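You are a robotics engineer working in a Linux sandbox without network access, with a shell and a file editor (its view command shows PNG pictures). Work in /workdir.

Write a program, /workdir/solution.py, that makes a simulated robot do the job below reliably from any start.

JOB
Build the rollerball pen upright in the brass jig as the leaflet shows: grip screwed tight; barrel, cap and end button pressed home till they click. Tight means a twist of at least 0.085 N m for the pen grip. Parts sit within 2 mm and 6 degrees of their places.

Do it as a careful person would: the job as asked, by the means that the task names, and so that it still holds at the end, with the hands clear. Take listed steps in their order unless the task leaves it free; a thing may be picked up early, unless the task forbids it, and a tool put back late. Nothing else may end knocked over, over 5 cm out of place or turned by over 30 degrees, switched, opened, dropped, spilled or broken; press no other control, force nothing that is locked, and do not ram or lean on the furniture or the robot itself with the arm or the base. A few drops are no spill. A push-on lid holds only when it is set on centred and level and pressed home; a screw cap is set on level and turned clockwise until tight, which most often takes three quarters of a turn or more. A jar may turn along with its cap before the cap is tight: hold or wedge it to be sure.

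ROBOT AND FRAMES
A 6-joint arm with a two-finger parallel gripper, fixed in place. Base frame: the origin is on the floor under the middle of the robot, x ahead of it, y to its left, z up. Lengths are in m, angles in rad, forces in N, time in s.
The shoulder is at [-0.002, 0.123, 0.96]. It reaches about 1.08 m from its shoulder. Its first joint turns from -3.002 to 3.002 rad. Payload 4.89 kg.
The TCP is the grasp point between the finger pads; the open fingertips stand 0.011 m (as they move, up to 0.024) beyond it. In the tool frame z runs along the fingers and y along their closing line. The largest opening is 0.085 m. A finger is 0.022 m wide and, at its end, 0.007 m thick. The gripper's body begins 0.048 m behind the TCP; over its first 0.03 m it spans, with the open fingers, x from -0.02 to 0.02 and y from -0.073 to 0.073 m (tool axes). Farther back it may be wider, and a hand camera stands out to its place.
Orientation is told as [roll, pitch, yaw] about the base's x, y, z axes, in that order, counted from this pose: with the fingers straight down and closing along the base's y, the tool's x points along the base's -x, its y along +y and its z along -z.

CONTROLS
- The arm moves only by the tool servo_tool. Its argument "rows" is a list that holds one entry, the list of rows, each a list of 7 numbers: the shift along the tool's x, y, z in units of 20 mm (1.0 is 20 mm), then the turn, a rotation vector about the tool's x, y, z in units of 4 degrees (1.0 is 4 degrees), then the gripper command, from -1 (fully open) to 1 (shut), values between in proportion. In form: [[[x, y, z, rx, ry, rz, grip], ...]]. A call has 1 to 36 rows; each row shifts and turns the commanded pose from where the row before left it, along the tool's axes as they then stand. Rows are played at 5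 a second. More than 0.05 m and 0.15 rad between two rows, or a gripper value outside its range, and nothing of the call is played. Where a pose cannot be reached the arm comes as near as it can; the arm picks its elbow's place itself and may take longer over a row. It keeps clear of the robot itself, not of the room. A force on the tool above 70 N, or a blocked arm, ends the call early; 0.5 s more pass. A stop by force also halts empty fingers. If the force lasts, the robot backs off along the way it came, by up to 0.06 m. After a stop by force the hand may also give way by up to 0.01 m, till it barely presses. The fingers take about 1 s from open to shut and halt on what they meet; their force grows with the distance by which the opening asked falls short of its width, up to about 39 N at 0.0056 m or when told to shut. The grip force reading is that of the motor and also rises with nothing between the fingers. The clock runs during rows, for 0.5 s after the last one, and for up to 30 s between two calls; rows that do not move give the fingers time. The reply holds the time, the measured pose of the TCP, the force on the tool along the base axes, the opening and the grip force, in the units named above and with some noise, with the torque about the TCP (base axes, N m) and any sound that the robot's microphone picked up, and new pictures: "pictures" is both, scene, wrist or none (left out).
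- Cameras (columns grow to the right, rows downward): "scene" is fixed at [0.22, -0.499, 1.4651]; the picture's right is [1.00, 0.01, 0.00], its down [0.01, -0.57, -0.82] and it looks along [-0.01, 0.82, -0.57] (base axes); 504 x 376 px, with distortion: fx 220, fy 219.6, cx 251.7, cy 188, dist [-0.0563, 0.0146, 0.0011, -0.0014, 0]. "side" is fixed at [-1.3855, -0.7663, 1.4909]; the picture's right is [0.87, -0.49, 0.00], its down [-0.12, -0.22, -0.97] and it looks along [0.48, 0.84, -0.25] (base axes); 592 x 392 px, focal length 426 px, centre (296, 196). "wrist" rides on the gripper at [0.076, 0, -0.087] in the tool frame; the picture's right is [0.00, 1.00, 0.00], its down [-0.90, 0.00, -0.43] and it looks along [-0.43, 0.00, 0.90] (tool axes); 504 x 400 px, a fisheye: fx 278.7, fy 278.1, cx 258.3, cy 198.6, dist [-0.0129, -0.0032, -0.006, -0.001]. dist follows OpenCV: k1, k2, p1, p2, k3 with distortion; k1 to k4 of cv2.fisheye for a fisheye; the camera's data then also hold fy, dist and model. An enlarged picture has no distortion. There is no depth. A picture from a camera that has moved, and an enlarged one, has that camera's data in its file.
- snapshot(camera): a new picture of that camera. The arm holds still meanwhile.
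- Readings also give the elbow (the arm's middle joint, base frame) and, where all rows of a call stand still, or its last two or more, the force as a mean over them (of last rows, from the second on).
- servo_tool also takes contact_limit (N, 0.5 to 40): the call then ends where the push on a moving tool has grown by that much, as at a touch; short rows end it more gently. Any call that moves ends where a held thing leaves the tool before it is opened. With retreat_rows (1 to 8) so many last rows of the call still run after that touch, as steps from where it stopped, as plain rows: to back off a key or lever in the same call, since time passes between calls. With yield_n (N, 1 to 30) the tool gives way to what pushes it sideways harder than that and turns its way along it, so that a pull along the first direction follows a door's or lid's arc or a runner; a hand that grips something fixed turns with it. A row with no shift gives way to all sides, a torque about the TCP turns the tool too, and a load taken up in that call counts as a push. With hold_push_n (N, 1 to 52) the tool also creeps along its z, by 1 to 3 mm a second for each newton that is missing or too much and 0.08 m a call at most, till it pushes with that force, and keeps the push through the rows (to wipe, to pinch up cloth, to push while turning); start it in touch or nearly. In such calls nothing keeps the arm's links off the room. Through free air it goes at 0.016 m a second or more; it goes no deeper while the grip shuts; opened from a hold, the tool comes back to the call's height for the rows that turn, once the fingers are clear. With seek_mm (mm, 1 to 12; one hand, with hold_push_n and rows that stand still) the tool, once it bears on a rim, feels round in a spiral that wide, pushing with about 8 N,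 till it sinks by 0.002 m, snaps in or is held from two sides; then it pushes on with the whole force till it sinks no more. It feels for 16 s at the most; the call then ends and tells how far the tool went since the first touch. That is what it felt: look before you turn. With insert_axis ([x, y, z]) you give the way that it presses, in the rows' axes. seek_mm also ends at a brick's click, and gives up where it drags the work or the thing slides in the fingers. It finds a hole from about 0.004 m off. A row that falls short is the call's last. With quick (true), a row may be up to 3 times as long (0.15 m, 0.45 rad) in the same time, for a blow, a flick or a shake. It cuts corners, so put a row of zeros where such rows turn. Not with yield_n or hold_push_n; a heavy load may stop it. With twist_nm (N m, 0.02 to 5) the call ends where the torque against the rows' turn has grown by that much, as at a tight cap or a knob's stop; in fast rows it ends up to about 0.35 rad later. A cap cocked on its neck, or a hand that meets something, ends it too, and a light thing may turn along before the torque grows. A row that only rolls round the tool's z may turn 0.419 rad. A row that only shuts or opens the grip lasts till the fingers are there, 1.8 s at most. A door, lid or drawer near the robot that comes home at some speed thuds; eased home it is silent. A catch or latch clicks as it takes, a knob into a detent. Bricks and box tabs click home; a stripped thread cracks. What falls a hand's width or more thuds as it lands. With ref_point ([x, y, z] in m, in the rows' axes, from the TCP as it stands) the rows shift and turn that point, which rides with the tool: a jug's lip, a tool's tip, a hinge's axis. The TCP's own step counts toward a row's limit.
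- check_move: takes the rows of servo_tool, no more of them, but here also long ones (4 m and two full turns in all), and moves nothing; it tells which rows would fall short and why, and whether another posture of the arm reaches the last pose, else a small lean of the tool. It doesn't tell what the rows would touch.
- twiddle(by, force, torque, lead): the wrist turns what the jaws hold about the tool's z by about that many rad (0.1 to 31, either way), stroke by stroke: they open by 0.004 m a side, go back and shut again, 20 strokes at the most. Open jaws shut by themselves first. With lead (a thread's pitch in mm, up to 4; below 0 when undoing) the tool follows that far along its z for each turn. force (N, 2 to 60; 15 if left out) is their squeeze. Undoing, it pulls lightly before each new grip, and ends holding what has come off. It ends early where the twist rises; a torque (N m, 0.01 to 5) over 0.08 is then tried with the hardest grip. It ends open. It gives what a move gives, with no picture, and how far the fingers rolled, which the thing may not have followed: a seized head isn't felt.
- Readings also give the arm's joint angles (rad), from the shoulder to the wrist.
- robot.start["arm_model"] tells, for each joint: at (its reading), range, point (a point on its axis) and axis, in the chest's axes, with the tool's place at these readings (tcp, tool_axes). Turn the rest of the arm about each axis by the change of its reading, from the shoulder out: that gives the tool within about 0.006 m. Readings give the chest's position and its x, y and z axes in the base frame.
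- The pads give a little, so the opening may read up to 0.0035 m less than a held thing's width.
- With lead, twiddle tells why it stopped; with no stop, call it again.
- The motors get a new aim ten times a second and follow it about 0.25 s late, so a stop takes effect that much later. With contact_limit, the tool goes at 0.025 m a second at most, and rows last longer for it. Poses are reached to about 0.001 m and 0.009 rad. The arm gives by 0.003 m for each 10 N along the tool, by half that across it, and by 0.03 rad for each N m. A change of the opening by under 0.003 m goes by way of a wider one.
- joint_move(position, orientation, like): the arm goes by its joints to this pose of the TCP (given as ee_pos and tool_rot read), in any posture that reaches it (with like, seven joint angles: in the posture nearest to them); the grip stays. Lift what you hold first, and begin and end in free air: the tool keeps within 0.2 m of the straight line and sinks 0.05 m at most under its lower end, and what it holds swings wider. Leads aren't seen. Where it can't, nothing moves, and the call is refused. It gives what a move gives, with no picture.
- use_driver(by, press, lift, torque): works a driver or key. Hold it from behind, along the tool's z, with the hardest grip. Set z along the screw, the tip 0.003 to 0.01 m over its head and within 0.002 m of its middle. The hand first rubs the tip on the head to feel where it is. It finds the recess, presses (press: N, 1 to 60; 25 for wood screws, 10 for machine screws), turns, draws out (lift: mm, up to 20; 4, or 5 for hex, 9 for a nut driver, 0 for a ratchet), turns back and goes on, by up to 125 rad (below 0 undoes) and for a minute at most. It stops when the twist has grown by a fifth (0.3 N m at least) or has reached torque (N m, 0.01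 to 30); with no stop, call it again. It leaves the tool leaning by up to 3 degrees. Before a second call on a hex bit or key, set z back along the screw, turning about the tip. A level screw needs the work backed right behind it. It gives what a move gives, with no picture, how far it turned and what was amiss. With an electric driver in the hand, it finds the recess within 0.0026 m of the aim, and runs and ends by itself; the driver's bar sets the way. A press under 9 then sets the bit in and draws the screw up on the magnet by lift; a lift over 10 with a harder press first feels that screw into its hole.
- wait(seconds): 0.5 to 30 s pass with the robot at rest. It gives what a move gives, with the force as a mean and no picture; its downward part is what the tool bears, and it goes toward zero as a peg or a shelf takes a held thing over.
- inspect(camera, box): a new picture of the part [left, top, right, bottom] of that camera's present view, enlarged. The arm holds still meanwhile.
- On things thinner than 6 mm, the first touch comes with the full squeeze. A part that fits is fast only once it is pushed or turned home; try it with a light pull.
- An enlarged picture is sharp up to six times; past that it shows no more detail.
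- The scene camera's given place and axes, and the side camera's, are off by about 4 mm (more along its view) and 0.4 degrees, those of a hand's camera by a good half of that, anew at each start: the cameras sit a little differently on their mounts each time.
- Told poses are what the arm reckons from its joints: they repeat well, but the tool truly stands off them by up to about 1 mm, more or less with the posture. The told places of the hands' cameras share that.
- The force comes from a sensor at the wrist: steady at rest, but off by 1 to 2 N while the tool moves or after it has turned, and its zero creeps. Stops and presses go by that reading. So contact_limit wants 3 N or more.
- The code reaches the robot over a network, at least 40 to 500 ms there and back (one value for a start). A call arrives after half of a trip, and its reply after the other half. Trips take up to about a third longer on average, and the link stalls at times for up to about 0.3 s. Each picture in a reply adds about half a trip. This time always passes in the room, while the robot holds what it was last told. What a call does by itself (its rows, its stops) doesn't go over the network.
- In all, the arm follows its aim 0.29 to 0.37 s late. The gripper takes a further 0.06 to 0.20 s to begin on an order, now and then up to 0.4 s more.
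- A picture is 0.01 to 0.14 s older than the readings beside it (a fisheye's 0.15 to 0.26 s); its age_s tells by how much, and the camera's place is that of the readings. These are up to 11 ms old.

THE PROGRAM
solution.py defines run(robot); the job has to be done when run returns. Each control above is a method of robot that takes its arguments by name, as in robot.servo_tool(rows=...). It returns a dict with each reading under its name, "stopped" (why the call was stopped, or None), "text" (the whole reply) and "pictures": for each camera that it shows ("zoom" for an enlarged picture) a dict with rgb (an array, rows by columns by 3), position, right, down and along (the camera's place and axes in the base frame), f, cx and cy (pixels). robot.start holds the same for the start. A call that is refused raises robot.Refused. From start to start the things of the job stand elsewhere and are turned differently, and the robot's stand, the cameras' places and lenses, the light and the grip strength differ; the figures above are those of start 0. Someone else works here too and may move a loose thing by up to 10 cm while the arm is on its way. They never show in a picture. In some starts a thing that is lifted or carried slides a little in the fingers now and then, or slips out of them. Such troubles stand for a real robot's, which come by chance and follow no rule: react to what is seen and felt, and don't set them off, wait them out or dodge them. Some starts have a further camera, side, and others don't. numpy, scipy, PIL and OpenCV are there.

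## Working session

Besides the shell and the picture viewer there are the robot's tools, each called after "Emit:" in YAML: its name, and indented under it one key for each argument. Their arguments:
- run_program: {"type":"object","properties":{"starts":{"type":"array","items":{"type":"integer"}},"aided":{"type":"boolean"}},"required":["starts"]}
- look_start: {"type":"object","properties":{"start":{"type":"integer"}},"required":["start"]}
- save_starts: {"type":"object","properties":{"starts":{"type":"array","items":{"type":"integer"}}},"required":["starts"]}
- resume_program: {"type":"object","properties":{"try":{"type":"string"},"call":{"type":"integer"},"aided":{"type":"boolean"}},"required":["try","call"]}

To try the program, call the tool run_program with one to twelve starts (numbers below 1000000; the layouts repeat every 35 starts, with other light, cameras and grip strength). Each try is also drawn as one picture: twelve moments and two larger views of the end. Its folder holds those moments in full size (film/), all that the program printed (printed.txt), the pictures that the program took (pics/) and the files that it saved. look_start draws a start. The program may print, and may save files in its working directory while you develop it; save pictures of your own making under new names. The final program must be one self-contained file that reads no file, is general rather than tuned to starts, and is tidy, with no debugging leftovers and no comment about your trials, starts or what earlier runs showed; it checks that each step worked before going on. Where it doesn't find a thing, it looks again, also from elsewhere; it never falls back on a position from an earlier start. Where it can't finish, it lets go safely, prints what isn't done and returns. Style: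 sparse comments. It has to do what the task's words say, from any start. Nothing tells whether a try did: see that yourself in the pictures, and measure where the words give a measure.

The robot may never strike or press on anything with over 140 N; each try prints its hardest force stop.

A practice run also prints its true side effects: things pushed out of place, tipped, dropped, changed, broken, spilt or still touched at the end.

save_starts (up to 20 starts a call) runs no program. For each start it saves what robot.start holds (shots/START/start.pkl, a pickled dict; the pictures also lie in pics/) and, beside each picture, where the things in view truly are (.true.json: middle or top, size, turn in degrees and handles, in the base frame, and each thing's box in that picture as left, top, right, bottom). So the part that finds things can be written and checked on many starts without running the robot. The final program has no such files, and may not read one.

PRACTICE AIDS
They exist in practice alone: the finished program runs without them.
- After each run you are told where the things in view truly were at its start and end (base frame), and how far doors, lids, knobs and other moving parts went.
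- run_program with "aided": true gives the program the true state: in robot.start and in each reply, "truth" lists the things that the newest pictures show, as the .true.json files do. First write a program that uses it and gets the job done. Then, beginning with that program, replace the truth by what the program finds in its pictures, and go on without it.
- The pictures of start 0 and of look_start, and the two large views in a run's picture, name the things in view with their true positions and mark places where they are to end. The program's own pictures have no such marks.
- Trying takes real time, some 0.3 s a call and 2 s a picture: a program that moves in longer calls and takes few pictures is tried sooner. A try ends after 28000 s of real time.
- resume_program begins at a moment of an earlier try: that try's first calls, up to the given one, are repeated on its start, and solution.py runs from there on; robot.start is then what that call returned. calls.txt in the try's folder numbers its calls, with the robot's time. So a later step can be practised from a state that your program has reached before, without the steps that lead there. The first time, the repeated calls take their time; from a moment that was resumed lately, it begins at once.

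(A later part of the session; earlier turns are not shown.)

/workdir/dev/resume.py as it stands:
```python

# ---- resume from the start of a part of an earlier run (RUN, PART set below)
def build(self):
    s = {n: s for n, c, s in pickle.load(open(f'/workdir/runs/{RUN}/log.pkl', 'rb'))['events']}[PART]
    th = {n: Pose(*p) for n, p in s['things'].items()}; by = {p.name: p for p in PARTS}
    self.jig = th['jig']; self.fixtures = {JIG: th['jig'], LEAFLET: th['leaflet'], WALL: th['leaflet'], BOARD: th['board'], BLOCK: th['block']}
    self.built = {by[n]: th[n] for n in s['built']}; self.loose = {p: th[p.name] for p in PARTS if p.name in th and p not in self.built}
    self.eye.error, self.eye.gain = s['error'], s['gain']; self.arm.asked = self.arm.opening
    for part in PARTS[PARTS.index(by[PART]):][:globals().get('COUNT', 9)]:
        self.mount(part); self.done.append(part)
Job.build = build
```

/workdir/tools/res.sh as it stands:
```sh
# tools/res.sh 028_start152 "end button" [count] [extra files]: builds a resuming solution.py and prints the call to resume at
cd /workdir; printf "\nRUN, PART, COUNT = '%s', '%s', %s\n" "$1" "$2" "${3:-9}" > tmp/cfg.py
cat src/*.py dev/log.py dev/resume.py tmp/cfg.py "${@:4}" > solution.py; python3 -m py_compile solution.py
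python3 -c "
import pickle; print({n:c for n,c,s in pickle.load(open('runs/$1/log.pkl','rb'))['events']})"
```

```bash
cd /workdir; cat src/h_grasps.py
```

```text
# ---------------------------------------------------------------- choosing a grasp

LEANS = np.radians(np.arange(-54, 55, 9))
PAD_RIM = np.array([(x, 0, 0) for x in range(-10, 11, 2)] + list(itertools.product((-11, 11), [0], range(-24, 1, 2)))) * MM
STEEPEST, TIP_OVER = np.radians([62, 72])

Clearance = collections.namedtuple("Clearance", "margin gap play cost")
Plan = collections.namedtuple("Plan", "score hand opening solid goal direct")
CLEARANCES = [Clearance(9 * MM, 3 * MM, 8 * MM, 0.0), Clearance(9 * MM, 1.3 * MM, 8 * MM, 0.1),
              Clearance(4 * MM, 1.3 * MM, 7 * MM, 0.25), Clearance(4 * MM, 0.0, 7 * MM, 0.4),
              Clearance(1.5 * MM, 0.6 * MM, 4.5 * MM, 0.5), Clearance(1 * MM, 0.0, 4.5 * MM, 0.7)]


class Grasps:
    """All ways to close the fingers across a stretch of a part, or on its two ends, as arrays."""

    def __init__(self, part, pose, stretch, on_ends=False):
        low, high = stretch
        touch = np.arange(low + 0.5 * MM, high, MM)[:, None] * UP
        heights = np.linspace(low - 4 * MM, high + 2 * MM, 14)
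        self.solid, headings, offsets, along = part.shape.corners, HEADINGS, np.arange(-7, 8, 3.5) * MM, pose.axis
        if on_ends:
            self.solid, touch = self.solid[self.solid[:, 0] < 9 * MM], part.middle + 4 * MM * ring_of(8)
            headings = bearing(pose.axis) + np.array([-0.5, 0.5]) * np.pi
            heights, offsets, along = np.arange(-8, 0) * MM, np.arange(-8, 9) * MM, UP
        elif abs(pose.axis[2]) < 0.99:
            headings, offsets = bearing(pose.axis) + np.array([0, np.pi]), np.arange(-9, 9, 0.75) * MM
        elif part.period:
            headings = pose.yaw + np.pi / 2 + np.arange(0, 6.2, part.period)
        turns = np.array([hand_turn(heading, lean) for heading in headings for lean in LEANS])
        t, h, o = np.indices((len(turns), len(heights), len(offsets))).reshape(3, -1)
        in_tool, axes = turns.transpose(0, 2, 1) @ pose.R, unit(along @ turns * [1, 0, 1])[t]
        across = in_tool[:, 1] @ self.solid.T
        self.width, self.R, self.lean = np.ptp(across, axis=1)[t], turns[t], LEANS[t % len(LEANS)]
        # The part's foot, seen from the point between the fingertips.
        foot = offsets[o, None] * np.cross(axes, Y) - heights[h, None] * axes
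        x, _, z = np.moveaxis(foot[:, None] + (touch @ in_tool.transpose(0, 2, 1))[t], -1, 0)
        touching = (np.min([11 * MM - np.abs(x), -z, z + 26 * MM], 0) / (3 * MM)).clip(0, 1)
        hold = (touching.sum(1) / min(len(touch), 12)).clip(max=1)
        rim = PAD_RIM - foot[:, None]
        aside = np.abs(dot(rim, np.cross(axes, Y)[:, None]))
        self.lowest = (dot(rim, axes[:, None]) + 2 * (aside - 4 * MM).clip(min=0)).min((1, 2))
        self.seat_lean = np.arctan2(-axes[:, 0], -axes[:, 2])
        foot += tip_length(self.width.min()) * UP - (across.min(1) + across.max(1))[t, None] / 2 * Y
        self.p = pose.p - np.einsum("nij,nj->ni", self.R, foot)
        easy, _, roll, _ = posture(self.p, self.R)
        self.usable = easy & posture(self.p + 0.05 * UP, self.R)[0] & (hold > min(0.3, 25 * part.girth))
        off_middle = np.sum(touching * np.abs(x), 1) / (touching.sum(1) + 1e-9)
        self.score = hold - 12 * off_middle - 0.12 * np.abs(self.lean) - 0.03 * np.abs(roll)


class Planner:
    """Finds a grasp that can take a part to its seat, or else to a roomier place."""

    def __init__(self, bench, part):
        self.part, self.jig, self.bench = part, bench.jig, bench
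        self.around, self.beside_pen = bench.room(part), bench.room(part, *bench.built)
        self.pen = Room([(other.shape, pose) for other, pose in bench.built.items()], 0.0, self.jig.p)

    def reachable(self, pose, grasps, scores, clearance):
        """The grasps, best first, at which the open hand touches nothing."""
        on_pen = np.linalg.norm((pose.p - self.jig.p)[:2]) < 6 * MM
        room, itself = self.beside_pen if on_pen else self.around, Room([(self.part.shape, pose)], 0.0, pose.p)
        order = np.flatnonzero(grasps.usable & np.isfinite(scores))
        points = np.concatenate(hand_points(round((grasps.width.min() + clearance.play) / MM)))
        for few in (points[points[:, 2] == points[:, 2].max()], points[::29]):
            order = order[room.sunk(few, grasps.p[order], grasps.R[order], clearance.margin) < -clearance.gap]
        order = order[np.argsort(-scores[order])]
        while len(order):
            batch, order = order[:150], order[150:]
            p, R, opening = grasps.p[batch], grasps.R[batch], grasps.width[batch].max() + clearance.play
            clear = room.lack(p, R, opening, clearance.margin) < -clearance.gap
            clear &= posture(p + (room.lack(p, R, opening, ROOMY)[:, None] + ROOMY) * UP, R)[0]
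            clear &= itself.sunk(np.concatenate(hand_points(round(opening / MM))), p, R, 0.5 * MM) < 0
            for index in batch[clear]:
                if grasps.usable[index]:
                    yield index, Pose(grasps.p[index], grasps.R[index]), opening
            order = order[grasps.usable[order]]

    def seat(self, grasp, opening):
        """The best hand pose that holds the part on its seat, with its cost."""
        yaws = np.arange(0, 6.2, self.part.period if self.part is BARREL else np.pi / 12)
        seats = [self.jig @ upright(self.part.seat * UP, yaw) for yaw in yaws]
        p, R = stack([seat @ grasp.inverse() for seat in seats])
        easy, _, roll, _ = posture(p, R)
        easy &= posture(p + (self.part.mouth - self.part.seat + 0.04) * UP, R)[0]
        easy &= self.beside_pen.lack(p, R, opening, 4 * MM) < -1 * MM
        easy &= self.pen.sunk(hand_points(round(opening / MM))[1], p, R, 4 * MM) < 0
        crowded = self.beside_pen.lack(p, R, opening, 45 * MM) > 0
        cost = np.where(easy, 0.03 * np.abs(roll) + 0.1 * crowded + 0.1 * (self.part is CLIP) * (yaws != 0), np.inf)
        return cost.min(), Pose(p[cost.argmin()], R[cost.argmin()])

    def direct(self, pose):
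        grasps, (worst, best), plans = Grasps(self.part, pose, self.part.zone), self.part.clear, []
        scores = (grasps.score - 0.2 * np.abs(grasps.seat_lean) - 0.25 * (grasps.seat_lean > 0.45)
                  - 0.3 * (best - grasps.lowest).clip(min=0) / (best - worst))
        scores[(np.abs(grasps.seat_lean) > STEEPEST) | (grasps.lowest < worst)] = -np.inf
        for clearance in CLEARANCES:
            grasps.usable &= scores - clearance.cost > max([plan.score for plan in plans], default=-np.inf)
            for index, hand, opening in self.reachable(pose, grasps, scores, clearance):
                cost, goal = self.seat(hand.inverse() @ pose, opening)
                if np.isfinite(cost):
                    plans.append(Plan(scores[index] - clearance.cost - cost, hand, opening, grasps.solid, goal, True))
                    break
                grasps.usable &= (np.abs(grasps.seat_lean - grasps.seat_lean[index]) > 0.05) | (
                    np.abs(grasps.lowest - grasps.lowest[index]) > 3 * MM)
        return max(plans, key=lambda plan: plan.score, default=None)

    def free_spots(self):
        """The roomiest places on the table between the jig, the slabs and the leaflet."""
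        grid, fixtures = Grid(self.jig.p, 0.4, 4 * MM), self.bench.fixtures
        feet = np.concatenate([fixtures[shape](shape.slab.corners) for shape in (*SLABS, LEAFLET)])
        inside = cv2.fillConvexPoly(np.zeros((grid.count,) * 2, np.uint8), cv2.convexHull(grid.cells(feet)), 1)
        free = (grid.relief(self.around.things, 0) == 0) & (grid.relief([(LEAFLET, fixtures[LEAFLET])], 0, 0.04) == 0)
        space = np.minimum(ndimage.distance_transform_edt(free), 3 * ndimage.distance_transform_edt(inside))
        return [grid.points(self.jig.p[2])[cell] for cell in peaks(np.float32(space), 11, 4, 3)]

    def set_down(self, grasp, opening, lean):
        """Hand poses that lay the held part on the table."""
        for spot, heading in itertools.product(self.free_spots(), HEADINGS[::2]):
            R = hand_turn(heading, lean)
            corners = grasp(self.part.shape.corners) @ R.T
            p = spot - np.r_[(corners.min(0) + corners.max(0))[:2] / 2, corners[:, 2].min()]
            lack = self.around.lack(p[None], R[None], opening, 6 * MM)[0] + 0.5 * MM
            if lack < 5 * MM and posture(p, R)[0] and posture(p + 0.06 * UP, R)[0]:
                yield Pose(p + max(0.0, lack) * UP, R)

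    def detour(self, pose):
        """A grasp that lays the part down elsewhere, on its side if it stands on its head."""
        part, picks = self.part, []
        headlong, lying = pose.axis[2] < -0.7, abs(pose.axis[2]) < 0.3
        stretch = (part.zone[0] * (not lying), part.zone[1])
        for on_ends in (False, True)[:1 + (lying and part.length < 0.06)]:
            grasps = Grasps(part, pose, stretch, on_ends)
            leans = grasps.lean - headlong * np.copysign(TIP_OVER, grasps.lean)
            scores = np.where((-0.95 < leans) & (leans < 0.65), grasps.score - 0.3 * (on_ends and part is not CLIP), -np.inf)
            if headlong:
                x, _, z = np.einsum("ni,nij->jn", pose(part.middle) - grasps.p, grasps.R)
                below = (tip_length(part.girth) - z) * np.cos(leans) + 11 * MM * np.abs(np.sin(leans)) - x * np.sin(leans)
                scores -= 100 * (below - part.girth / 2).clip(min=0)
            for clearance in CLEARANCES:
                for index, hand, opening in itertools.islice(self.reachable(pose, grasps, scores, clearance), 1):
                    picks.append((scores[index] - clearance.cost, hand, opening, grasps.solid, leans[index]))
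        for score, hand, opening, solid, lean in sorted(picks, key=lambda pick: -pick[0]):
            grasp = hand.inverse() @ pose
            onward = [(self.direct(goal @ grasp), goal) for goal in self.set_down(grasp, opening, lean)]
            if onward:
                follow, goal = max(onward, key=lambda pair: pair[0].score if pair[0] else -1)
                return Plan(min(score, follow.score if follow else -1) - 0.25, hand, opening, solid, goal, False)
        return None

    def plan(self, pose, choosy):
        plans = [self.direct(pose)]
        if not plans[0] or (choosy and plans[0].score < 0):
            plans.append(self.detour(pose))
        if not any(plans):
            raise Trouble(f"the {self.part.name} cannot be reached")
        return max(filter(None, plans), key=lambda plan: plan.score)
```

```bash
cd /workdir; cat src/i_job.py; cat dev/log.py dev/state.py tools/build.sh
```

```text
# ---------------------------------------------------------------- building the pen

TOUCH, HARD_PUSH = 3.5, 35
TIGHT, THREAD_PITCH = 0.12, 1.0
ENTERED, CAPTURE = 2.8 * MM, 0.55 * MM    # how deep a part is surely in, and how near its hole it drops in
TWINS = {BARREL: [upright((0, 0, 0), angle) for angle in (-0.35, 0.35)],    # poses that look much the same
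         BUTTON: [Pose(BUTTON.length * UP, HEADLONG[0])]}


def pad_axes(hand):
    """Level along the pads towards the camera's side, across the pads, and up."""
    across = unit(hand.R[:, 1] * [1, 1, 0])
    return np.c_[np.cross(UP, across), across, UP] * [1, -1, 1]


def squeezed(grasp, solid):
    """The grasp once the pads have laid the part's axis between them."""
    flat = abs(grasp.axis[1]) > 0.7
    laid = unit(grasp.axis * ([0, 1, 0] if flat else [1, 0, 1]))
    grasp = turned(grasp, swing(grasp.axis, laid), (solid.min(0) + solid.max(0)) / 2)
    across = grasp(solid)[:, 1]
    return grasp.shifted(-(across.min() + across.max()) / 2 * Y)


def turned(pose, vector, pivot):
    R = turn(vector) @ pose.R
    return Pose(pose(pivot) - R @ pivot, R)


def rolled(pose, angle):
    return pose @ upright((0, 0, 0), angle)


def likeliest_hole(touches, spread):
    """Where the hole most likely is after these touches on its rim; a deeper touch was on its chamfer."""
    offsets = np.dstack(np.mgrid[-20:21, -20:21]) * 0.2 * MM
    belief = (1 + np.sum((offsets / spread) ** 2, 2) / 4) ** -3
    for *place, height in touches:
        away = np.linalg.norm(offsets - place, axis=2) / CAPTURE
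        belief *= 1 - 0.85 * np.exp(-away ** 4)
        if height < np.median(np.array(touches)[:, 2]) - 0.4 * MM:
            belief *= 0.4 + np.exp(-(away / 2.2) ** 4)
    return offsets.reshape(-1, 2)[blur(belief, 1.5).argmax()]


class Job(Bench):
    """Takes the parts one by one to the pen."""

    def __init__(self, robot):
        super().__init__(robot)
        self.detours, self.done, self.screwed = collections.Counter(), [], False

    def best_fit(self, part, starts, views, spread, **options):
        """Fits the part from each start; a later start has to be clearly better to win."""
        others = self.things(part)
        maps, rest = [view.evidence for view in views], [view.unexplained(others) for view in views]
        fits = [refine(part.shape, start, views, spread, others, **options) for start in starts]
        gloss = 0.4 if part is self.held else 0.0    # a held part mirrors the fingers, so its colours count less
        fits = [(pose, support * (gloss + (1 - gloss) * likeness(part, pose, views, maps, rest, others)))
                for pose, support in fits]
        return max([(fits[0][0], 1.15 * fits[0][1]), *fits[1:]], key=lambda fit: fit[1])

    def rested(self, part, pose):
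        """The pose with the part's lowest point on the floor under it."""
        floors = np.r_[self.floors(pose(part.middle)), self.jig.p[2] + part.slots[:, 2]]
        gap = min(floors - pose(part.shape.corners)[:, 2].min(), key=abs)
        return pose.shifted(gap * UP) if abs(gap) < 4 * MM else pose

    def approach(self, part):
        """Brings the open hand over the part and makes sure that it is still there."""
        doubted, held_at = None, part.zone.mean() * UP
        for _ in range(5):
            seen = self.rested(part, self.loose[part])
            plan = Planner(self, part).plan(seen, choosy=not self.detours[part])
            self.arm.grip(plan.opening)
            self.travel(plan.hand)
            views = [self.look(seen(held_at), max(0.025, 0.4 * part.length))]
            starts = [seen @ twin for twin in (Pose(), *TWINS.get(part, ()))]
            pose, quality = self.best_fit(part, starts, views, [1.5 * MM, 1.5 * MM, 0, 0.01, 0.01, 0.04], pivot=held_at)
            shift = pose(held_at) - seen(held_at)
            if quality > 0.5 * SURE:
                self.loose[part] = pose
                if np.linalg.norm(shift) < 2.5 * MM and angle_between(pose, seen) < 0.2:
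                    return plan._replace(hand=plan.hand.shifted(shift))
            elif doubted and np.linalg.norm(doubted.p - seen.p) < 2 * MM:
                return plan
            else:
                doubted = seen
                self.find_again(part, seen.p)
        raise Trouble(f"the {part.name} is not where it was seen")

    def pick(self, part, plan):
        arm = self.arm
        arm.centre(np.zeros(3), plan.hand.p)
        arm.descend(arm.pose.p[2] - plan.hand.p[2], 5, 5 * MM, 1.2 * MM)
        if arm.pose.p[2] > plan.hand.p[2] + 2 * MM:
            raise Trouble("the fingers met something")
        grasps = [squeezed(arm.pose.inverse() @ self.loose[part], plan.solid)]
        if part.period and abs(grasps[0].axis[1]) < 0.7:
            on_flats = rolled(grasps[0], wrap(bearing(grasps[0].R[1]), part.period))
            grasps += [squeezed(rolled(on_flats, angle), plan.solid) for angle in (0, np.pi / 6)[:1 + (part is BARREL)]]
        arm.grip(0.0)
        misses = [abs(np.ptp(grasp(plan.solid)[:, 1]) - arm.opening - 0.4 * MM) for grasp in grasps]
        if min(misses) > min(3.5 * MM, part.girth / 2):
            raise Trouble(f"the fingers missed the {part.name}")
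        self.held, self.grasp = part, grasps[np.argmin([misses[0] + 0.5 * MM, *misses[1:]])]
        del self.loose[part]

    def holding(self):
        return self.held and self.arm.asked == 0 and self.arm.opening > 2 * MM

    def carried(self):
        return self.arm.pose @ self.grasp

    def let_go(self, opening, places):
        """Eases off, opens, and notes where the part was left."""
        arm = self.arm
        if arm.pose.p[2] > arm.aim.p[2] + 1.2 * MM:
            arm.rise(arm.pose.p[2] - arm.aim.p[2])
        places[self.held], self.held = self.carried(), None
        arm.grip(opening)
        self.travel(arm.aim)

    def put_down(self, goal, opening):
        part, arm = self.held, self.arm
        self.travel(goal)
        arm.descend(arm.pose.p[2] - goal.p[2] + 1.5 * MM, TOUCH)
        self.let_go(opening, self.loose)
        self.detours[part] += 1

    def pen_top(self):
        tops = [pose.p[2] + part.length for part, pose in self.built.items()]
        return max(tops, default=self.jig.p[2] + BARREL.mouth)

    def fit_grasp(self, views):
        """Where the held part is: as it was picked, unless a slide or a turn in the fingers fits clearly better."""
        part, hand = self.held, self.arm.pose
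        axes, pivot = pad_axes(hand), part.zone.mean() * UP
        (along, across, _), (tilt, roll) = axes.T, (0.02, 0.08) if part is CLIP else (0.006, 0.005)
        starts = [self.carried()]
        if part.period:
            starts += [hand @ squeezed(rolled(self.grasp, k * part.period / 4), part.shape.corners) for k in (-2, -1, 1, 2)]
        firm = self.best_fit(part, starts, views, [0.8 * MM, 0.8 * MM, 0.5 * MM, tilt, 0.015, roll], axes=axes, pivot=pivot)
        guess = Pose(starts[0].p, firm[0].R)
        starts += [guess.shifted(by * MM * way) for way in (UP, along) for by in (-9, -6, -3, 3, 6)]
        starts += [turned(guess, across * by, pivot) for by in (-0.3, -0.2, -0.1, -0.05, 0.05, 0.1, 0.2, 0.3)]
        for _ in range(2):
            slid = self.best_fit(part, starts, views, [3 * MM, 0.8 * MM, 4 * MM, 3 * tilt, 0.06, 2 * roll],
                                 axes=axes, pivot=pivot, reach=2 * MM)
            starts = [slid[0]]
        return slid if slid[1] > 1.2 * firm[1] + 0.04 else firm

    def measure_grasp(self):
        part, guess = self.held, self.carried()
        corners = part.shape.corners
        views = [self.look(guess((corners.min(0) + corners.max(0)) / 2), 0.016 + 0.5 * np.ptp(corners[:, 2]))]
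        if part.length > 0.06:
            views.append(self.look(guess.p, 0.025))
        pose, quality = self.fit_grasp(views)
        if quality > 0.8 * SURE:
            self.grasp = self.arm.pose.inverse() @ pose

    def measure_pen(self, part):
        """The pen has play in the jig: sees where its axis is at the part's mouth."""
        base, mouth = part.base, self.jig.p + part.mouth * UP
        shape, pose = (base.shape, self.built[base]) if base else (JIG, self.jig)
        others = [thing for thing in self.things() if thing[0] is not shape]
        if self.held:
            others.append((self.held.shape, self.carried()))
        play, views = 0.009 if base else 0, [self.look(mouth - 4 * MM * UP, 0.025)]
        fit, support = refine(shape, pose, views, [0.6 * MM, 0.6 * MM, 0.4 * MM, play, play, 0.03], others,
                              pivot=pose.local(self.jig.p + 0.03 * UP))
        return np.r_[fit(pose.local(mouth))[:2], mouth[2]] if support > 0.25 else mouth

    def line_up(self, opening):
        """Measures part and pen from one place, then holds the part just over its mouth; gives the mouth."""
        part, arm = self.held, self.arm
        for _ in range(3):
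            cost, hand = Planner(self, part).seat(self.grasp, opening)
            if not np.isfinite(cost):
                raise Trouble(f"the {part.name} is held badly")
            seated = hand @ self.grasp
            self.travel(hand.shifted((self.pen_top() + 10 * MM - seated.p[2]) * UP - 36 * MM * pad_axes(hand)[:, 0]))
            self.measure_grasp()
            if angle_between(self.carried(), seated) < 0.08:
                break
        mouth, now = self.measure_pen(part), self.carried()
        beside = mouth + 2.5 * MM * seated.R[:, 0] * (part is CLIP)
        height = max(now.p[2], self.pen_top() + 7 * MM - part.shape.corners[:, 2].min())
        over = Pose([*beside[:2], height], seated.R) @ self.grasp.inverse()
        arm.move(arm.aim.shifted((height - now.p[2]) * UP), over, step=0.012)
        arm.centre(self.grasp.p, beside)
        arm.descend(self.carried().p[2] - mouth[2] - 4 * MM, TOUCH, 3 * MM, 1.5 * MM)
        return mouth

    def feel_in(self, mouth):
        """Lowers the held part onto its mouth, and hops about on the rim till it goes in."""
        arm, axes, touches = self.arm, pad_axes(self.arm.pose), []
        sight = (mouth - (arm.pose @ self.eye.mount).p) @ axes
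        spread = np.hypot(0.6, [min(1.5, 0.6 * abs(sight[0] / sight[2])), 0]) * MM
        arm.centre(self.grasp.p, mouth)
        for _ in range(14):
            met = arm.descend(self.carried().p[2] - mouth[2] + 5 * MM, TOUCH, 12 * MM)
            if not self.holding():
                raise Trouble(f"the {self.held.name} slipped out")
            touches.append((self.carried().p - mouth) @ axes)
            rim = np.median(np.array(touches)[:, 2])
            if not met or touches[-1][2] < max(-ENTERED, min(-1 * MM, rim - 2.5 * MM)):
                return True
            goal = mouth + axes[:, :2] @ likeliest_hole(touches, spread)
            arm.rise(2.5 * MM)
            arm.centre(self.grasp.p, goal)
        if abs(rim) < 8 * MM:
            self.grasp = arm.pose.inverse() @ self.carried().shifted(-rim * UP)
        return False

    def push_home(self):
        """Tells whether the held part went down to its seat."""
        part, arm = self.held, self.arm
        seat, force = self.jig.p[2] + part.seat, part.click or TOUCH + 1
        beyond = force * GIVE + 1.5 * MM
        arm.descend(self.carried().p[2] - seat + beyond, force, beyond + 5 * MM, (0.6 + 0.02 * force) * MM)
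        return arm.clicked or self.carried().p[2] - seat < max(5.5 * MM, 0.2 * (part.mouth - part.seat))

    def insert(self, opening):
        if not any(self.feel_in(self.line_up(opening)) and self.push_home() for _ in range(4)):
            raise Trouble(f"the {self.held.name} does not go in")
        self.let_go(opening, self.built)

    def see_on_pen(self, part):
        """Looks at the part from the side; gives its height over its seat, or None if it is not on the pen."""
        left = self.built[part]
        yaw = left.yaw if part is CLIP else self.jig.yaw
        seat = upright(self.jig.p + part.seat * UP, yaw)
        top = seat((part.length - min(part.length / 2, 12 * MM)) * UP)
        views = []
        for _ in range(2):
            for _ in range(2):
                views += self.look_anew(top - 8 * MM * UP * (part is CLIP), 0.03, 0.2, views, part, tilt=0.95, gaze=0.35)
            starts = [seat.shifted(rise * UP) for rise in np.arange(0, min(part.mouth - part.seat + 3 * MM, 0.016), 3 * MM)]
            if part is CLIP:
                starts += [rolled(seat, angle) for angle in np.arange(1, 21) * 0.3]
            spread = [1.5 * MM, 1.5 * MM, 2 * MM, 0.01, 0.01, 0.15 if part is CLIP else 0.03]
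            pose, quality = self.best_fit(part, starts, views, spread, pivot=seat.local(top))
            if quality > 0.7 * SURE:
                self.built[part] = upright([*self.jig.p[:2], pose.p[2]], pose.yaw)
                return pose.p[2] - seat.p[2]
        return None

    def straddle(self, part, height, headings=HEADINGS):
        """Lowers the open upright hand round the pen till the fingertips are at this height."""
        arm = self.arm
        hand = self.fingers_down(self.jig.p + height * UP, part.girth, headings)
        arm.grip(part.girth + 10 * MM)
        self.travel(hand)
        arm.centre(np.zeros(3), self.measure_pen(part))
        if arm.descend(arm.pose.p[2] - hand.p[2], 5, 4 * MM, 1 * MM):
            raise Trouble("the fingers met the pen")

    def screw(self):
        arm = self.arm
        self.straddle(GRIP, GRIP.seat + 5.5 * MM)
        for _ in range(5):
            stopped = arm.note(self.robot.twiddle(by=12.0, lead=THREAD_PITCH, torque=TIGHT))
            arm.aim, arm.asked = arm.pose, arm.opening
            if stopped:
                break
        self.screwed = "torque asked" in (stopped or "")
        self.travel(arm.aim)

    def turn_clip(self):
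        arm, yaw = self.arm, self.built[CLIP].yaw
        by, ahead = np.clip(wrap(self.jig.yaw - yaw), -2, 2), bearing(self.jig.p - SHOULDER)
        heading = ahead + wrap(yaw + by / 2 - ahead, np.pi) - by / 2
        self.straddle(CLIP, self.built[CLIP].p[2] - self.jig.p[2] + 1 * MM, [heading])
        arm.grip(0.0)
        arm.move(Pose(arm.aim.p, turn(UP * by) @ arm.aim.R), turn_step=0.08)
        self.built[CLIP] = rolled(self.built[CLIP], by)
        arm.grip(CLIP.girth + 10 * MM)
        self.travel(arm.aim)

    def secure(self, part):
        """Checks the part on the pen, and does the next thing that it lacks; tells whether it lacked nothing."""
        high = self.see_on_pen(part)
        if high is None:
            self.find_again(part, self.jig.p)
        elif part is GRIP and not self.screwed:
            self.screw()
        elif part.click and (high > 1.5 * MM or not self.arm.clicked):
            self.press_on(self.built[part](part.length * UP), HARD_PUSH)
            self.arm.clicked = True
            self.travel(self.arm.aim)
        elif high > 1.5 * MM:
            self.loose[part] = self.built.pop(part)
        elif part is CLIP and abs(wrap(self.built[part].yaw - self.jig.yaw)) > 0.06:
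            self.turn_clip()
        else:
            self.built[part] = upright(self.jig.p + part.seat * UP, self.built[part].yaw)
            return True
        return False

    def empty_hand(self):
        """Lays down what is still held, opens and withdraws."""
        arm = self.arm
        if self.holding():
            opening = arm.opening + 7 * MM
            lean = np.arccos(-arm.pose.axis[2].clip(-1, 1)) * np.sign(-arm.pose.R[2, 0])
            for goal in itertools.islice(Planner(self, self.held).set_down(self.grasp, opening, lean), 1):
                self.put_down(goal, opening)
        elif self.held:
            last = self.carried()
            if np.linalg.norm((last.p - self.jig.p)[:2]) < 4 * MM:
                self.built[self.held] = last
            else:
                self.loose[self.held] = upright([*last.p[:2], self.jig.p[2]])
            self.held = None
        if not self.held:
            arm.grip(max(arm.opening + 6 * MM, 0.02))
        self.travel(arm.aim)

    def mount(self, part):
        lost = False
        for _ in range(12):
            try:
                if lost:
                    self.empty_hand()
                    if part not in self.built:
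                        self.find_again(part, self.loose.get(part, self.jig).p)
                    lost = False
                if part not in self.built:
                    plan, self.arm.clicked = self.approach(part), False
                    self.pick(part, plan)
                    if plan.direct:
                        self.insert(plan.opening)
                    else:
                        self.put_down(plan.goal, plan.opening)
                        lost = True
                elif self.secure(part):
                    return
            except (Trouble, self.robot.Refused) as trouble:
                print(f"{part.name}: {trouble}")
                lost = True
        raise Trouble(f"the {part.name} could not be mounted")

    def build(self):
        self.survey()
        for part in PARTS:
            self.mount(part)
            self.done.append(part)

    def withdraw(self):
        if self.jig:
            self.empty_hand()
            self.arm.rise(0.05, 0.025)


def run(robot):
    job = Job(robot)
    try:
        job.build()
    except (Trouble, robot.Refused) as trouble:
        print(f"Stopped: {trouble}. Not done:", ", ".join(part.name for part in PARTS if part not in job.done))
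    with contextlib.suppress(Trouble, robot.Refused):
        job.withdraw()


# ---- development logging
import pickle, time, sys, traceback
LOG = dict(log=[], truth={}, events=[])
NOW = dict(t=0.0, truth={}, calls=0, depth=0)
TN={'barrel':'pen barrel','refill':'ink refill','trim ring':'trim ring','grip':'pen grip','cap':'pen cap','clip':'pocket clip','end button':'end button'}
def say(*a):
    with np.printoptions(precision=1, suppress=True, linewidth=200): print(f"[{NOW['calls']} {NOW['t']:.0f}s v{len(LOG['log'])}]" + ' ' * NOW['depth'], *a, file=open('say.txt', 'a'))
def note_truth(r):
    for t in r.get('truth') or []:
        LOG['truth'].setdefault(t['name'], t); old = NOW['truth'].get(t['name']); NOW['truth'][t['name']] = t; t['call'] = NOW['calls']
        if old and np.linalg.norm(np.subtract(old['centre'], t['centre'])) > 0.004 and TN.get(NOW.get('part')) != t['name']:
            say('!! MOVED', t['name'], old['centre'], t['centre'], old.get('tilt'), t.get('tilt'), 'last seen', old['call'])
class Spy:
    def __init__(s, r): s.r = r; s.start = r.start; s.Refused = r.Refused
    def __getattr__(s, n):
        f = getattr(s.r, n)
        def call(**k):
            r = f(**k); NOW['calls'] += 1; NOW['t'] = r.get('t', NOW['t']); note_truth(r)
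            heard = r['text'].partition('heard:')[2].split('\n')[0]
            st = r.get('stopped')
            if heard or (st and 'changed by as much as was asked' not in st): say('   *', n, 'heard:' + heard if heard else '', st and st[:130].replace('the force on the tool changed by as much as was asked', 'CONTACT').split('CONTACT')[0], r.get('contact_force'))
            if n == 'twiddle': say('   twiddle', r.get('fingers rolled'), r['ee_pos'], r.get('torque'))
            NOW['last'] = r
            return r
        return call
def state(self):
    return dict(things={n: (p.p, p.R) for n, p in [*((k.name, v) for k, v in {**self.loose, **self.built}.items()), *((n, self.fixtures[s]) for n, s in dict(jig=JIG, leaflet=LEAFLET, board=BOARD, block=BLOCK).items() if s in self.fixtures)]},
        built=[p.name for p in self.built], held=self.held and (self.held.name, self.grasp.p, self.grasp.R), error=self.eye.error.copy(), gain=self.eye.gain.copy())
def zoom(self, box):
    r = self.robot.inspect(camera="wrist", box=[float(e) for e in box]); pic = r["pictures"]["zoom"]
    f = sys._getframe(1); names = []
    while f and len(names) < 9: names.append(f.f_code.co_name); f = f.f_back
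    tag = [n for n in names if n not in ('look', 'look_anew', 'look_twice', '<listcomp>', 'wrapped')][0]
    LOG['log'].append(None)
    with open('views.pkl', 'ab') as out: pickle.dump(dict(cp=self.eye.mount.p, cR=self.eye.mount.R, tag=tag, part=NOW.get('part'), call=NOW['calls'], pic=pic, p=self.arm.pose.p, R=self.arm.pose.R, w=self.arm.opening, truth=r.get('truth'), **state(self)), out)
    LOG.update(cp=self.eye.mount.p, cR=self.eye.mount.R)
    v = View(pic, self.arm.pose, self.arm.opening, self.eye); v.index = len(LOG['log']) - 1
    return v
Bench.zoom = zoom
def terr(part, pose):
    t = NOW['truth'].get(TN[part.name])
    if t is None or pose is None: return ''
    c = pose((part.shape.corners.min(0) + part.shape.corners.max(0)) / 2)
    return f"err {((c - t['centre']) * 1e3).round(1)} tilt {np.degrees(np.arccos(pose.axis[2].clip(-1, 1))):.0f}/{t['tilt']}" + (' stale' if t['call'] < NOW['calls'] - 1 else '')
def spy(cls, name, after=None, before=None):
    f = getattr(cls, name)
    def wrapped(self, *a, **k):
        ctx = before(self, *a) if before else None
        NOW['depth'] += 1
        try: r = f(self, *a, **k)
        except Exception as e:
            NOW['depth'] -= 1; say(name, 'RAISED', repr(e)); raise
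        NOW['depth'] -= 1
        if after: after(self, r, ctx, *a)
        return r
    setattr(cls, name, wrapped)
def lean_of(h): return round(float(np.degrees(np.arccos(-h.axis[2].clip(-1, 1)) * np.sign(h.R[2, 0] * -1))))
def b_mount(s, part): NOW['part'] = part.name; say('==', part.name); LOG['events'].append((part.name, NOW['calls'], state(s)))
spy(Job, 'mount', before=b_mount)
spy(Bench, 'survey', lambda s, r, c: say('survey jig', s.jig.p * 1e3, round(np.degrees(s.jig.yaw), 1), 'cal', s.eye.error * 1e3, *[f"\n      {p.name} {terr(p, q)}" for p, q in s.loose.items()]))
spy(Bench, 'examine', lambda s, r, c, part, spot, *a: say('examine', part.name, spot * 1e3, '->', [p.name for p in s.loose if p not in c]), lambda s, *a: set(s.loose))
spy(Bench, 'find_again', lambda s, r, c, part, near: say('find_again', part.name, terr(part, s.loose.get(part))))
spy(Planner, 'plan', lambda s, r, c, *a: say('plan', 'direct' if r.direct else 'DETOUR', round(r.score, 2), 'lean', lean_of(r.hand), '->', lean_of(r.goal), 'open', round(r.opening * 1e3, 1)))
spy(Job, 'best_fit', lambda s, r, c, part, starts, *a: say(' fit', sys._getframe(2).f_code.co_name, 'q', round(r[1], 2), 'moved', (r[0](part.middle) - starts[0](part.middle)) * 1e3, 'turn', np.degrees(turn_vector(r[0].R @ starts[0].R.T)), terr(part, r[0])))
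spy(Job, 'pick', lambda s, r, c, part, plan: say('picked w', round(s.arm.opening * 1e3, 1), 'miss', (s.arm.pose.p - plan.hand.p) * 1e3))
spy(Job, 'measure_pen', lambda s, r, c, part: say(' pen off', (r - s.jig.p)[:2] * 1e3))
def a_descend(s, r, c, by, force, *a):
    j = NOW['job']
    if j.held: say('  descend', round(by * 1e3, 1), force, 'met' if r else 'free', 'foot', (j.carried().p - j.jig.p) * 1e3, 'F', NOW['last'].get('contact_force'))
    elif r: say('  descend met', force, NOW['last'].get('contact_force'))
spy(Arm, 'descend', a_descend)
spy(Job, 'feel_in', lambda s, r, c, *a: say('feel_in', r))
spy(Job, 'see_on_pen', lambda s, r, c, part: say('on pen', r and round(r * 1e3, 1), 'yaw', part in s.built and round(np.degrees(wrap(s.built[part].yaw - s.jig.yaw)), 1)))
spy(Bench, 'press_on', lambda s, r, c, point, force: say('press_on', force, round((r - point[2]) * 1e3, 1)))
for _n in ('put_down', 'screw', 'turn_clip', 'empty_hand', 'find_jig', 'calibrate', 'search_everywhere'): spy(Job if hasattr(Job, _n) and not hasattr(Bench, _n) else Bench, _n, lambda s, r, c, *a, _n=_n: say(_n))
def save(): pickle.dump(LOG, open('log.pkl', 'wb'))
_init = Job.__init__
def __init__(self, robot): NOW['job'] = self; _init(self, robot)
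Job.__init__ = __init__
_run = run
def run(robot):
    t = time.process_time()
    try: _run(Spy(robot))
    except Exception: say(traceback.format_exc()); print(traceback.format_exc()[-300:])
    finally: say('end cpu', round(time.process_time() - t)); save()
_move = Arm.move
def move(self, *goals, **k):
    try: _move(self, *goals, **k)
    except Trouble as e:
        g = goals[-1]; say('MOVE RAISED', str(e)[:60], 'goal', g.p * 1e3, 'lean', lean_of(g), 'roll', round(float(np.degrees(posture(g.p, g.R)[2]))), 'easy', posture(g.p, g.R)[0], 'miss', (self.pose.p - g.p) * 1e3, round(np.degrees(angle_between(g, self.pose))), 'q', np.degrees(NOW['last'].get('joint angles')), NOW['last']['text'][:400].split('\n')[0]); raise
Arm.move = move
spy(Job, 'push_home', lambda s, r, c: r or say('push_home RAISED short'))

def job_from(robot, run, call):
    "a Job in the state logged with the last view up to this call"
    job = Job(robot)
    with open(f'/workdir/runs/{run}/views.pkl', 'rb') as f:
        while f.peek(1):
            e = pickle.load(f)
            if e['call'] > call: break
            s = e
    th = {n: Pose(*p) for n, p in s['things'].items()}; by = {p.name: p for p in PARTS}
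    job.jig = th['jig']; job.fixtures = {JIG: th['jig'], LEAFLET: th['leaflet'], WALL: th['leaflet'], BOARD: th['board'], BLOCK: th['block']}
    job.built = {by[n]: th[n] for n in s['built']}; job.loose = {p: th[p.name] for p in PARTS if p.name in th and p not in job.built}
    job.eye.error, job.eye.gain = s['error'], s['gain']; job.arm.asked = job.arm.opening
    return job
cd /workdir; cat src/*.py dev/log.py "$@" > solution.py; python3 -m py_compile solution.py && echo built
```

```bash
cd /workdir; cat dev/r33.py; ls runs | tail -12; for r in runs/03[1-4]*; do echo == $r; tail -n 30 $r/say.txt | cut -c1-220; done
```

```text
def _run(robot):
    j = job_from(robot, '030_start167', 283); arm = j.arm
    def yaws():
        T = {t['name']: t for t in robot.snapshot(camera='wrist')['truth']}; T = NOW['truth']
        return [T[n]['yaw'] if n in T else None for n in ('pen barrel', 'pen grip', 'pen cap', 'pocket clip')], T['pocket clip']['tilt'], T['pocket clip']['foot_top_z']
    say(yaws())
    for h, by in ((0.3, -25), (1.2, -25), (2.0, -25), (2.8, -25), (-0.6, -25), (-2, -25), (0.3, 25), (1.2, 25), (2, 25)):
        yaw = np.radians(yaws()[0][3]); ahead = bearing(j.jig.p - SHOULDER)
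        j.straddle(CLIP, CLIP.seat + h * MM, [ahead + wrap(yaw - ahead, np.pi)])
        tip = (arm.pose.p[2] - tip_length(CLIP.girth) - j.jig.p[2] - CLIP.seat) * 1e3; t0 = NOW['last']['torque'][2]
        arm.grip(0.0); w = arm.opening * 1e3; f = NOW['last']['contact_force']; t1 = NOW['last']['torque'][2]; y1 = yaws()
        arm.move(Pose(arm.aim.p, turn(UP * np.radians(by)) @ arm.aim.R), turn_step=0.08); t2 = NOW['last']['torque'][2]; w2 = arm.opening * 1e3
        arm.grip(CLIP.girth + 10 * MM); j.travel(arm.aim)
        say(f'EXP h {h} tip {tip:.1f} by {by} w {w:.1f} {w2:.1f} F {f} tz {t0} {t1} {t2}', y1, yaws())
030_start144
030_start146
030_start148
030_start149
030_start152
030_start164
030_start166
030_start167
031_start167
032_start167
033_start167
034_start167
== runs/031_start167
3 hand -6.1 tz -0.03 [-136.0, 99.0]  None
3 hand -2.7 tz -0.01 [-133.0, 103.0]  None
3 hand 0.1 tz -0.01 [-131.0, 105.0]  None
3 hand 3.3 tz -0.03 [-130.0, 107.0]  None
3 hand 6.0 tz -0.02 [-130.0, 108.0]  None
3 hand 9.1 tz -0.03 [-130.0, 108.0]  None
3 hand 12.0 tz -0.04 [-129.0, 110.0]  None
3 hand 15.0 tz -0.04 [-129.0, 112.0]  None
-3 hand 12.4 tz 0.08 [-132.0, 110.0]  None
-3 hand 9.3 tz 0.1 [-135.0, 107.0]  None
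-3 hand 6.4 tz 0.08 [-137.0, 104.0]  None
-3 hand 3.4 tz 0.13 [-140.0, 101.0]  None
-3 hand 0.3 tz 0.12 [-140.0, 100.0]  None
-3 hand -2.6 tz 0.12 [-141.0, 98.0]  None
-3 hand -5.5 tz 0.12 [-141.0, 97.0]  None
-3 hand -8.5 tz 0.13 [-141.0, 95.0]  None
-3 hand -11.4 tz 0.13 [-141.0, 94.0]  None
-3 hand -14.5 tz 0.13 [-141.0, 93.0]  None
-5 hand -19.7 tz 0.12 [-141.0, 92.0]  None
-5 hand -24.7 tz 0.11 [-141.0, 92.0]  None
-5 hand -29.9 tz 0.11 [-141.0, 91.0]  None
-5 hand -34.5 tz 0.12 [-141.0, 91.0]  None
-5 hand -39.5 tz 0.11 [-141.0, 90.0]  None
-5 hand -44.4 tz 0.14 [-141.0, 90.0]  None
-5 hand -49.5 tz 0.11 [-141.0, 89.0]  None
-5 hand -54.6 tz 0.11 [-141.0, 89.0]  None
-5 hand -59.7 tz 0.13 [-141.0, 89.0]  None
-5 hand -64.5 tz 0.12 [-141.0, 88.0]  None
-5 hand -69.6 tz 0.13 [-141.0, 88.0]  None
-5 hand -74.6 tz 0.13 [-141.0, 87.0]  None
== runs/032_start167
([-135.0, 167.0], [1.005, 1.035])
0.03 rolled 6.667 t 472.6 ([-137.0, 142.0], [1.004, 1.034]) the twist at the wrist rose to the torque asked for 
     t: 472.6 | ee_pos: [0.6616, 0.3221, 1.0319] | tool_rot: [0.004, 0.007, 0.412] | contact_force: [0.5, -0.2, -0.4] | mean force: [0.45, -0.28, -0.24] | torque: [0.02, 0.05, -0.02] | grip_width: 0.0217 | grip_force: 0.
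0.05 rolled 0.017 t 485.1 ([-137.0, 137.0], [1.004, 1.034]) the twist at the wrist rose to the torque asked for 
0.07 rolled 0.017 t 496.8 ([-137.0, 131.0], [1.004, 1.034]) the twist at the wrist rose to the torque asked for 
0.085 rolled 0.017 t 508.9 ([-140.0, 126.0], [1.004, 1.034]) the twist at the wrist rose to the torque asked for 
0.1 rolled 0.017 t 521.4 ([-138.0, 116.0], [1.004, 1.034]) the twist at the wrist rose to the torque asked for 
0.12 rolled 0.0 t 534.0 ([-138.0, 107.0], [1.004, 1.034]) the twist at the wrist rose to the torque asked for 
     t: 534.0 | ee_pos: [0.6616, 0.322, 1.0323] | tool_rot: [-0.001, 0.007, -0.12] | contact_force: [0.2, 0.3, 0.8] | mean force: [0.29, 0.21, 0.74] | torque: [-0.03, 0.04, 0.01] | grip_width: 0.0217 | grip_force: 0.1 | 
0.12 rolled 0.017 t 545.8 ([-138.0, 99.0], [1.004, 1.034]) the twist at the wrist rose to the torque asked for 
0.12 rolled 0.0 t 557.9 ([-138.0, 96.0], [1.004, 1.034]) the twist at the wrist rose to the torque asked for 
0.14 rolled 0.0 t 569.8 ([-139.0, 95.0], [1.004, 1.034]) the twist at the wrist rose to the torque asked for 
0.14 rolled 0.017 t 581.6 ([-138.0, 96.0], [1.004, 1.034]) the twist at the wrist rose to the torque asked for 
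0.17 rolled 0.017 t 593.8 ([-138.0, 96.0], [1.004, 1.034]) the twist at the wrist rose to the torque asked for 
0.17 rolled 0.017 t 606.3 ([-138.0, 96.0], [1.004, 1.034]) the twist at the wrist rose to the torque asked for 
0.2 rolled 0.209 t 620.3 ([-139.0, 94.0], [1.004, 1.034]) the twist at the wrist rose to the torque asked for 
0.2 rolled 0.017 t 632.4 ([-139.0, 93.0], [1.004, 1.034]) the twist at the wrist rose to the torque asked for 
0.25 rolled 0.471 t 646.8 ([-140.0, 91.0], [1.004, 1.034]) the twist at the wrist rose to the torque asked for 
0.3 rolled 2.007 t 671.6 ([-141.0, 86.0], [1.004, 1.034]) None 
0.4 rolled 2.007 t 694.8 ([-141.0, 84.0], [1.004, 1.034]) None 
     t: 694.8 | ee_pos: [0.6609, 0.3215, 1.0322] | tool_rot: [0.0, 0.007, -1.728] | contact_force: [-0.5, 2.7, 3.5] | mean force: [-0.43, 2.84, 3.31] | torque: [-0.32, -0.02, 0.0] | grip_width: 0.0217 | grip_force: 0.1 |
== runs/033_start167
[1 0s v0] Traceback (most recent call last):
  File "solution.py", line 1882, in run
    try: _run(Spy(robot))
         ~~~~^^^^^^^^^^^^
  File "solution.py", line 1907, in _run
    j = job_from(robot, '030_start167', 283); arm = j.arm
  File "solution.py", line 1895, in job_from
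    job = Job(robot)
  File "solution.py", line 1877, in __init__
    def __init__(self, robot): NOW['job'] = self; _init(self, robot)
                                                  ~~~~~^^^^^^^^^^^^^
  File "solution.py", line 1482, in __init__
    super().__init__(robot)
    ~~~~~~~~~~~~~~~~^^^^^^^
  File "solution.py", line 1021, in __init__
    picture = robot.start["pictures"].get("wrist") or robot.snapshot(camera="wrist")["pictures"]["wrist"]
                                                      ~~~~~~~~~~~~~~^^^^^^^^^^^^^^^^
  File "solution.py", line 1817, in call
    r = f(**k); NOW['calls'] += 1; NOW['t'] = r.get('t', NOW['t']); note_truth(r)
                                                                    ~~~~~~~~~~^^^
  File "solution.py", line 1809, in note_truth
    h = NOW['job'].held
        ^^^^^^^^^^^^^^^
AttributeError: 'Job' object has no attribute 'held'

[1 0s v0] end cpu 0
== runs/034_start167
[2 0s v0] ([-139.0, None, 45.0, 56.0], 0, [1.016, 1.054])
[6 668s v1]  pen off [-0.   0.1]
[17 682s v1] EXP h 0.3 tip 0.5 by -25 w 17.5 17.5 F [0.1, 0.0, -0.1] tz 0.0 0.0 0.02 ([-139.0, None, 45.0, 58.0], 0, [1.016, 1.054]) ([-139.0, None, 45.0, 33.0], 0, [1.016, 1.054])
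[21 685s v2]  pen off [-0.2 -0.1]
[29 696s v2] EXP h 1.2 tip 1.9 by -25 w 4.9 4.9 F [-0.5, 0.4, 6.5] tz 0.0 -0.01 0.02 ([-138.0, None, 45.0, 34.0], 0, [1.016, 1.054]) ([-139.0, None, 33.0, 22.0], 0, [1.016, 1.054])
[33 699s v3]  pen off [ 0.1 -0. ]
[44 714s v3] EXP h 2.0 tip 2.3 by -25 w 4.9 4.9 F [-0.4, -0.6, 3.9] tz 0.0 0.0 0.01 ([-139.0, None, 33.0, 22.0], 0, [1.016, 1.054]) ([-139.0, None, 20.0, 8.0], 0, [1.016, 1.054])
[48 717s v4]  pen off [0.3 0.1]
[59 732s v4] EXP h 2.8 tip 3.0 by -25 w 4.9 4.9 F [-0.1, -0.6, 2.6] tz 0.02 -0.01 0.03 ([-139.0, None, 21.0, 8.0], 0, [1.016, 1.054]) ([-139.0, None, 8.0, -5.0], 0, [1.016, 1.054])
[63 735s v5]  pen off [-0.1 -0.2]
[74 750s v5] EXP h -0.6 tip -1.4 by -25 w 17.5 17.5 F [0.0, -0.6, 0.5] tz 0.02 0.01 0.0 ([-139.0, None, 8.0, -5.0], 0, [1.016, 1.054]) ([-139.0, None, 8.0, -30.0], 0, [1.016, 1.054])
[78 752s v6]  pen off [ 0.4 -0.1]
[89 767s v6] EXP h -2 tip -1.1 by -25 w 17.5 17.5 F [-0.3, -0.2, 0.4] tz 0.0 0.0 0.01 ([-139.0, None, 8.0, -30.0], 0, [1.016, 1.054]) ([-139.0, None, 8.0, -55.0], 0, [1.016, 1.054])
[93 770s v7]  pen off [0.3 0.5]
[104 784s v7] EXP h 0.3 tip -0.2 by 25 w 17.5 17.5 F [-0.4, -0.3, 0.7] tz 0.0 -0.01 0.0 ([-139.0, None, 8.0, -56.0], 0, [1.016, 1.054]) ([-139.0, None, 8.0, -31.0], 0, [1.016, 1.054])
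[108 787s v8]  pen off [0.5 0.7]
[116 798s v8] EXP h 1.2 tip 1.1 by 25 w 17.5 17.5 F [-0.4, 0.2, 1.1] tz 0.02 0.02 0.02 ([-139.0, None, 8.0, -29.0], 1, [1.016, 1.054]) ([-139.0, None, 8.0, -4.0], 0, [1.016, 1.054])
[120 800s v9]  pen off [0.2 0.4]
[128 811s v9] EXP h 2 tip 1.9 by 25 w 4.9 4.9 F [0.0, 0.3, 3.6] tz 0.03 -0.01 -0.02 ([-139.0, None, 9.0, -3.0], 0, [1.016, 1.054]) ([-138.0, None, 21.0, 9.0], 0, [1.016, 1.054])
[128 811s v9] end cpu 2
```

```bash
cd /workdir; grep -h "MOVE RAISED" runs/030*/say.txt runs/028*/say.txt | cut -c1-330; echo; bash tools/res.sh 030_start144 refill 90 | cut -c1-190
```

```text
[130 311s v45]  MOVE RAISED a move ended early (stopped in row 9: the held thing left th goal [ 660.2  297.8 1137.5] lean 0 roll -1 easy True miss [-0.4  0.1 -0.5] 0 q [14.9 22.5  0.  63.8 86.8 90.  -1.4] t: 311.4
[381 949s v107]   MOVE RAISED a move ended early (stopped in row 15: the held thing left t goal [669.2 385.4 948.4] lean 0 roll -8 easy True miss [-22.9 -44.3 133. ] 1 q [ 18.8  24.3   0.   69.3  93.6  90.1 -11.7] t: 949.0
[421 1043s v117]    MOVE RAISED a move ended early (out of reach) goal [ 664.4  400.  1075.7] lean -54 roll -39 easy False miss [ -0.2  -2.3 -20.8] 0 q [ 35.4  67.9   0.    1.1  30.1 131.1 -38.9] t: 1043.4
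[422 1045s v117]    MOVE RAISED a move ended early (out of reach) goal [ 664.2  397.7 1075.8] lean -54 roll -39 easy False miss [ -1.   -0.8 -14.6] 0 q [ 35.4  67.5   0.    1.1  29.8 131.2 -39. ] t: 1044.7
[423 1046s v117]    MOVE RAISED a move ended early (out of reach) goal [ 663.2  396.9 1075.9] lean -54 roll -39 easy False miss [-0.8 -1.5 -7.8] 0 q [ 35.3  67.    0.    1.1  29.7 131.3 -39.3] t: 1046.2
[425 1049s v117]    MOVE RAISED a move ended early (out of reach) goal [ 656.7  367.9 1084.6] lean 14 roll -42 easy True miss [ 4.6 26.5 -9.9] 74 q [ 35.4  66.4   0.    1.1  29.4 131.4 -39.5] t: 1048.9
[266 688s v75]  MOVE RAISED a move ended early (out of reach) goal [ 632.1  306.8 1113.3] lean -57 roll -25 easy True miss [ 10.   38.2 -32.5] 1 q [ 31.4  65.1   0.    2.5  21.5 126.2 -23.1] t: 687.5

{'barrel': 81, 'refill': 121, 'trim ring': 264, 'grip': 289, 'cap': 345, 'clip': 371, 'end button': 662}
```

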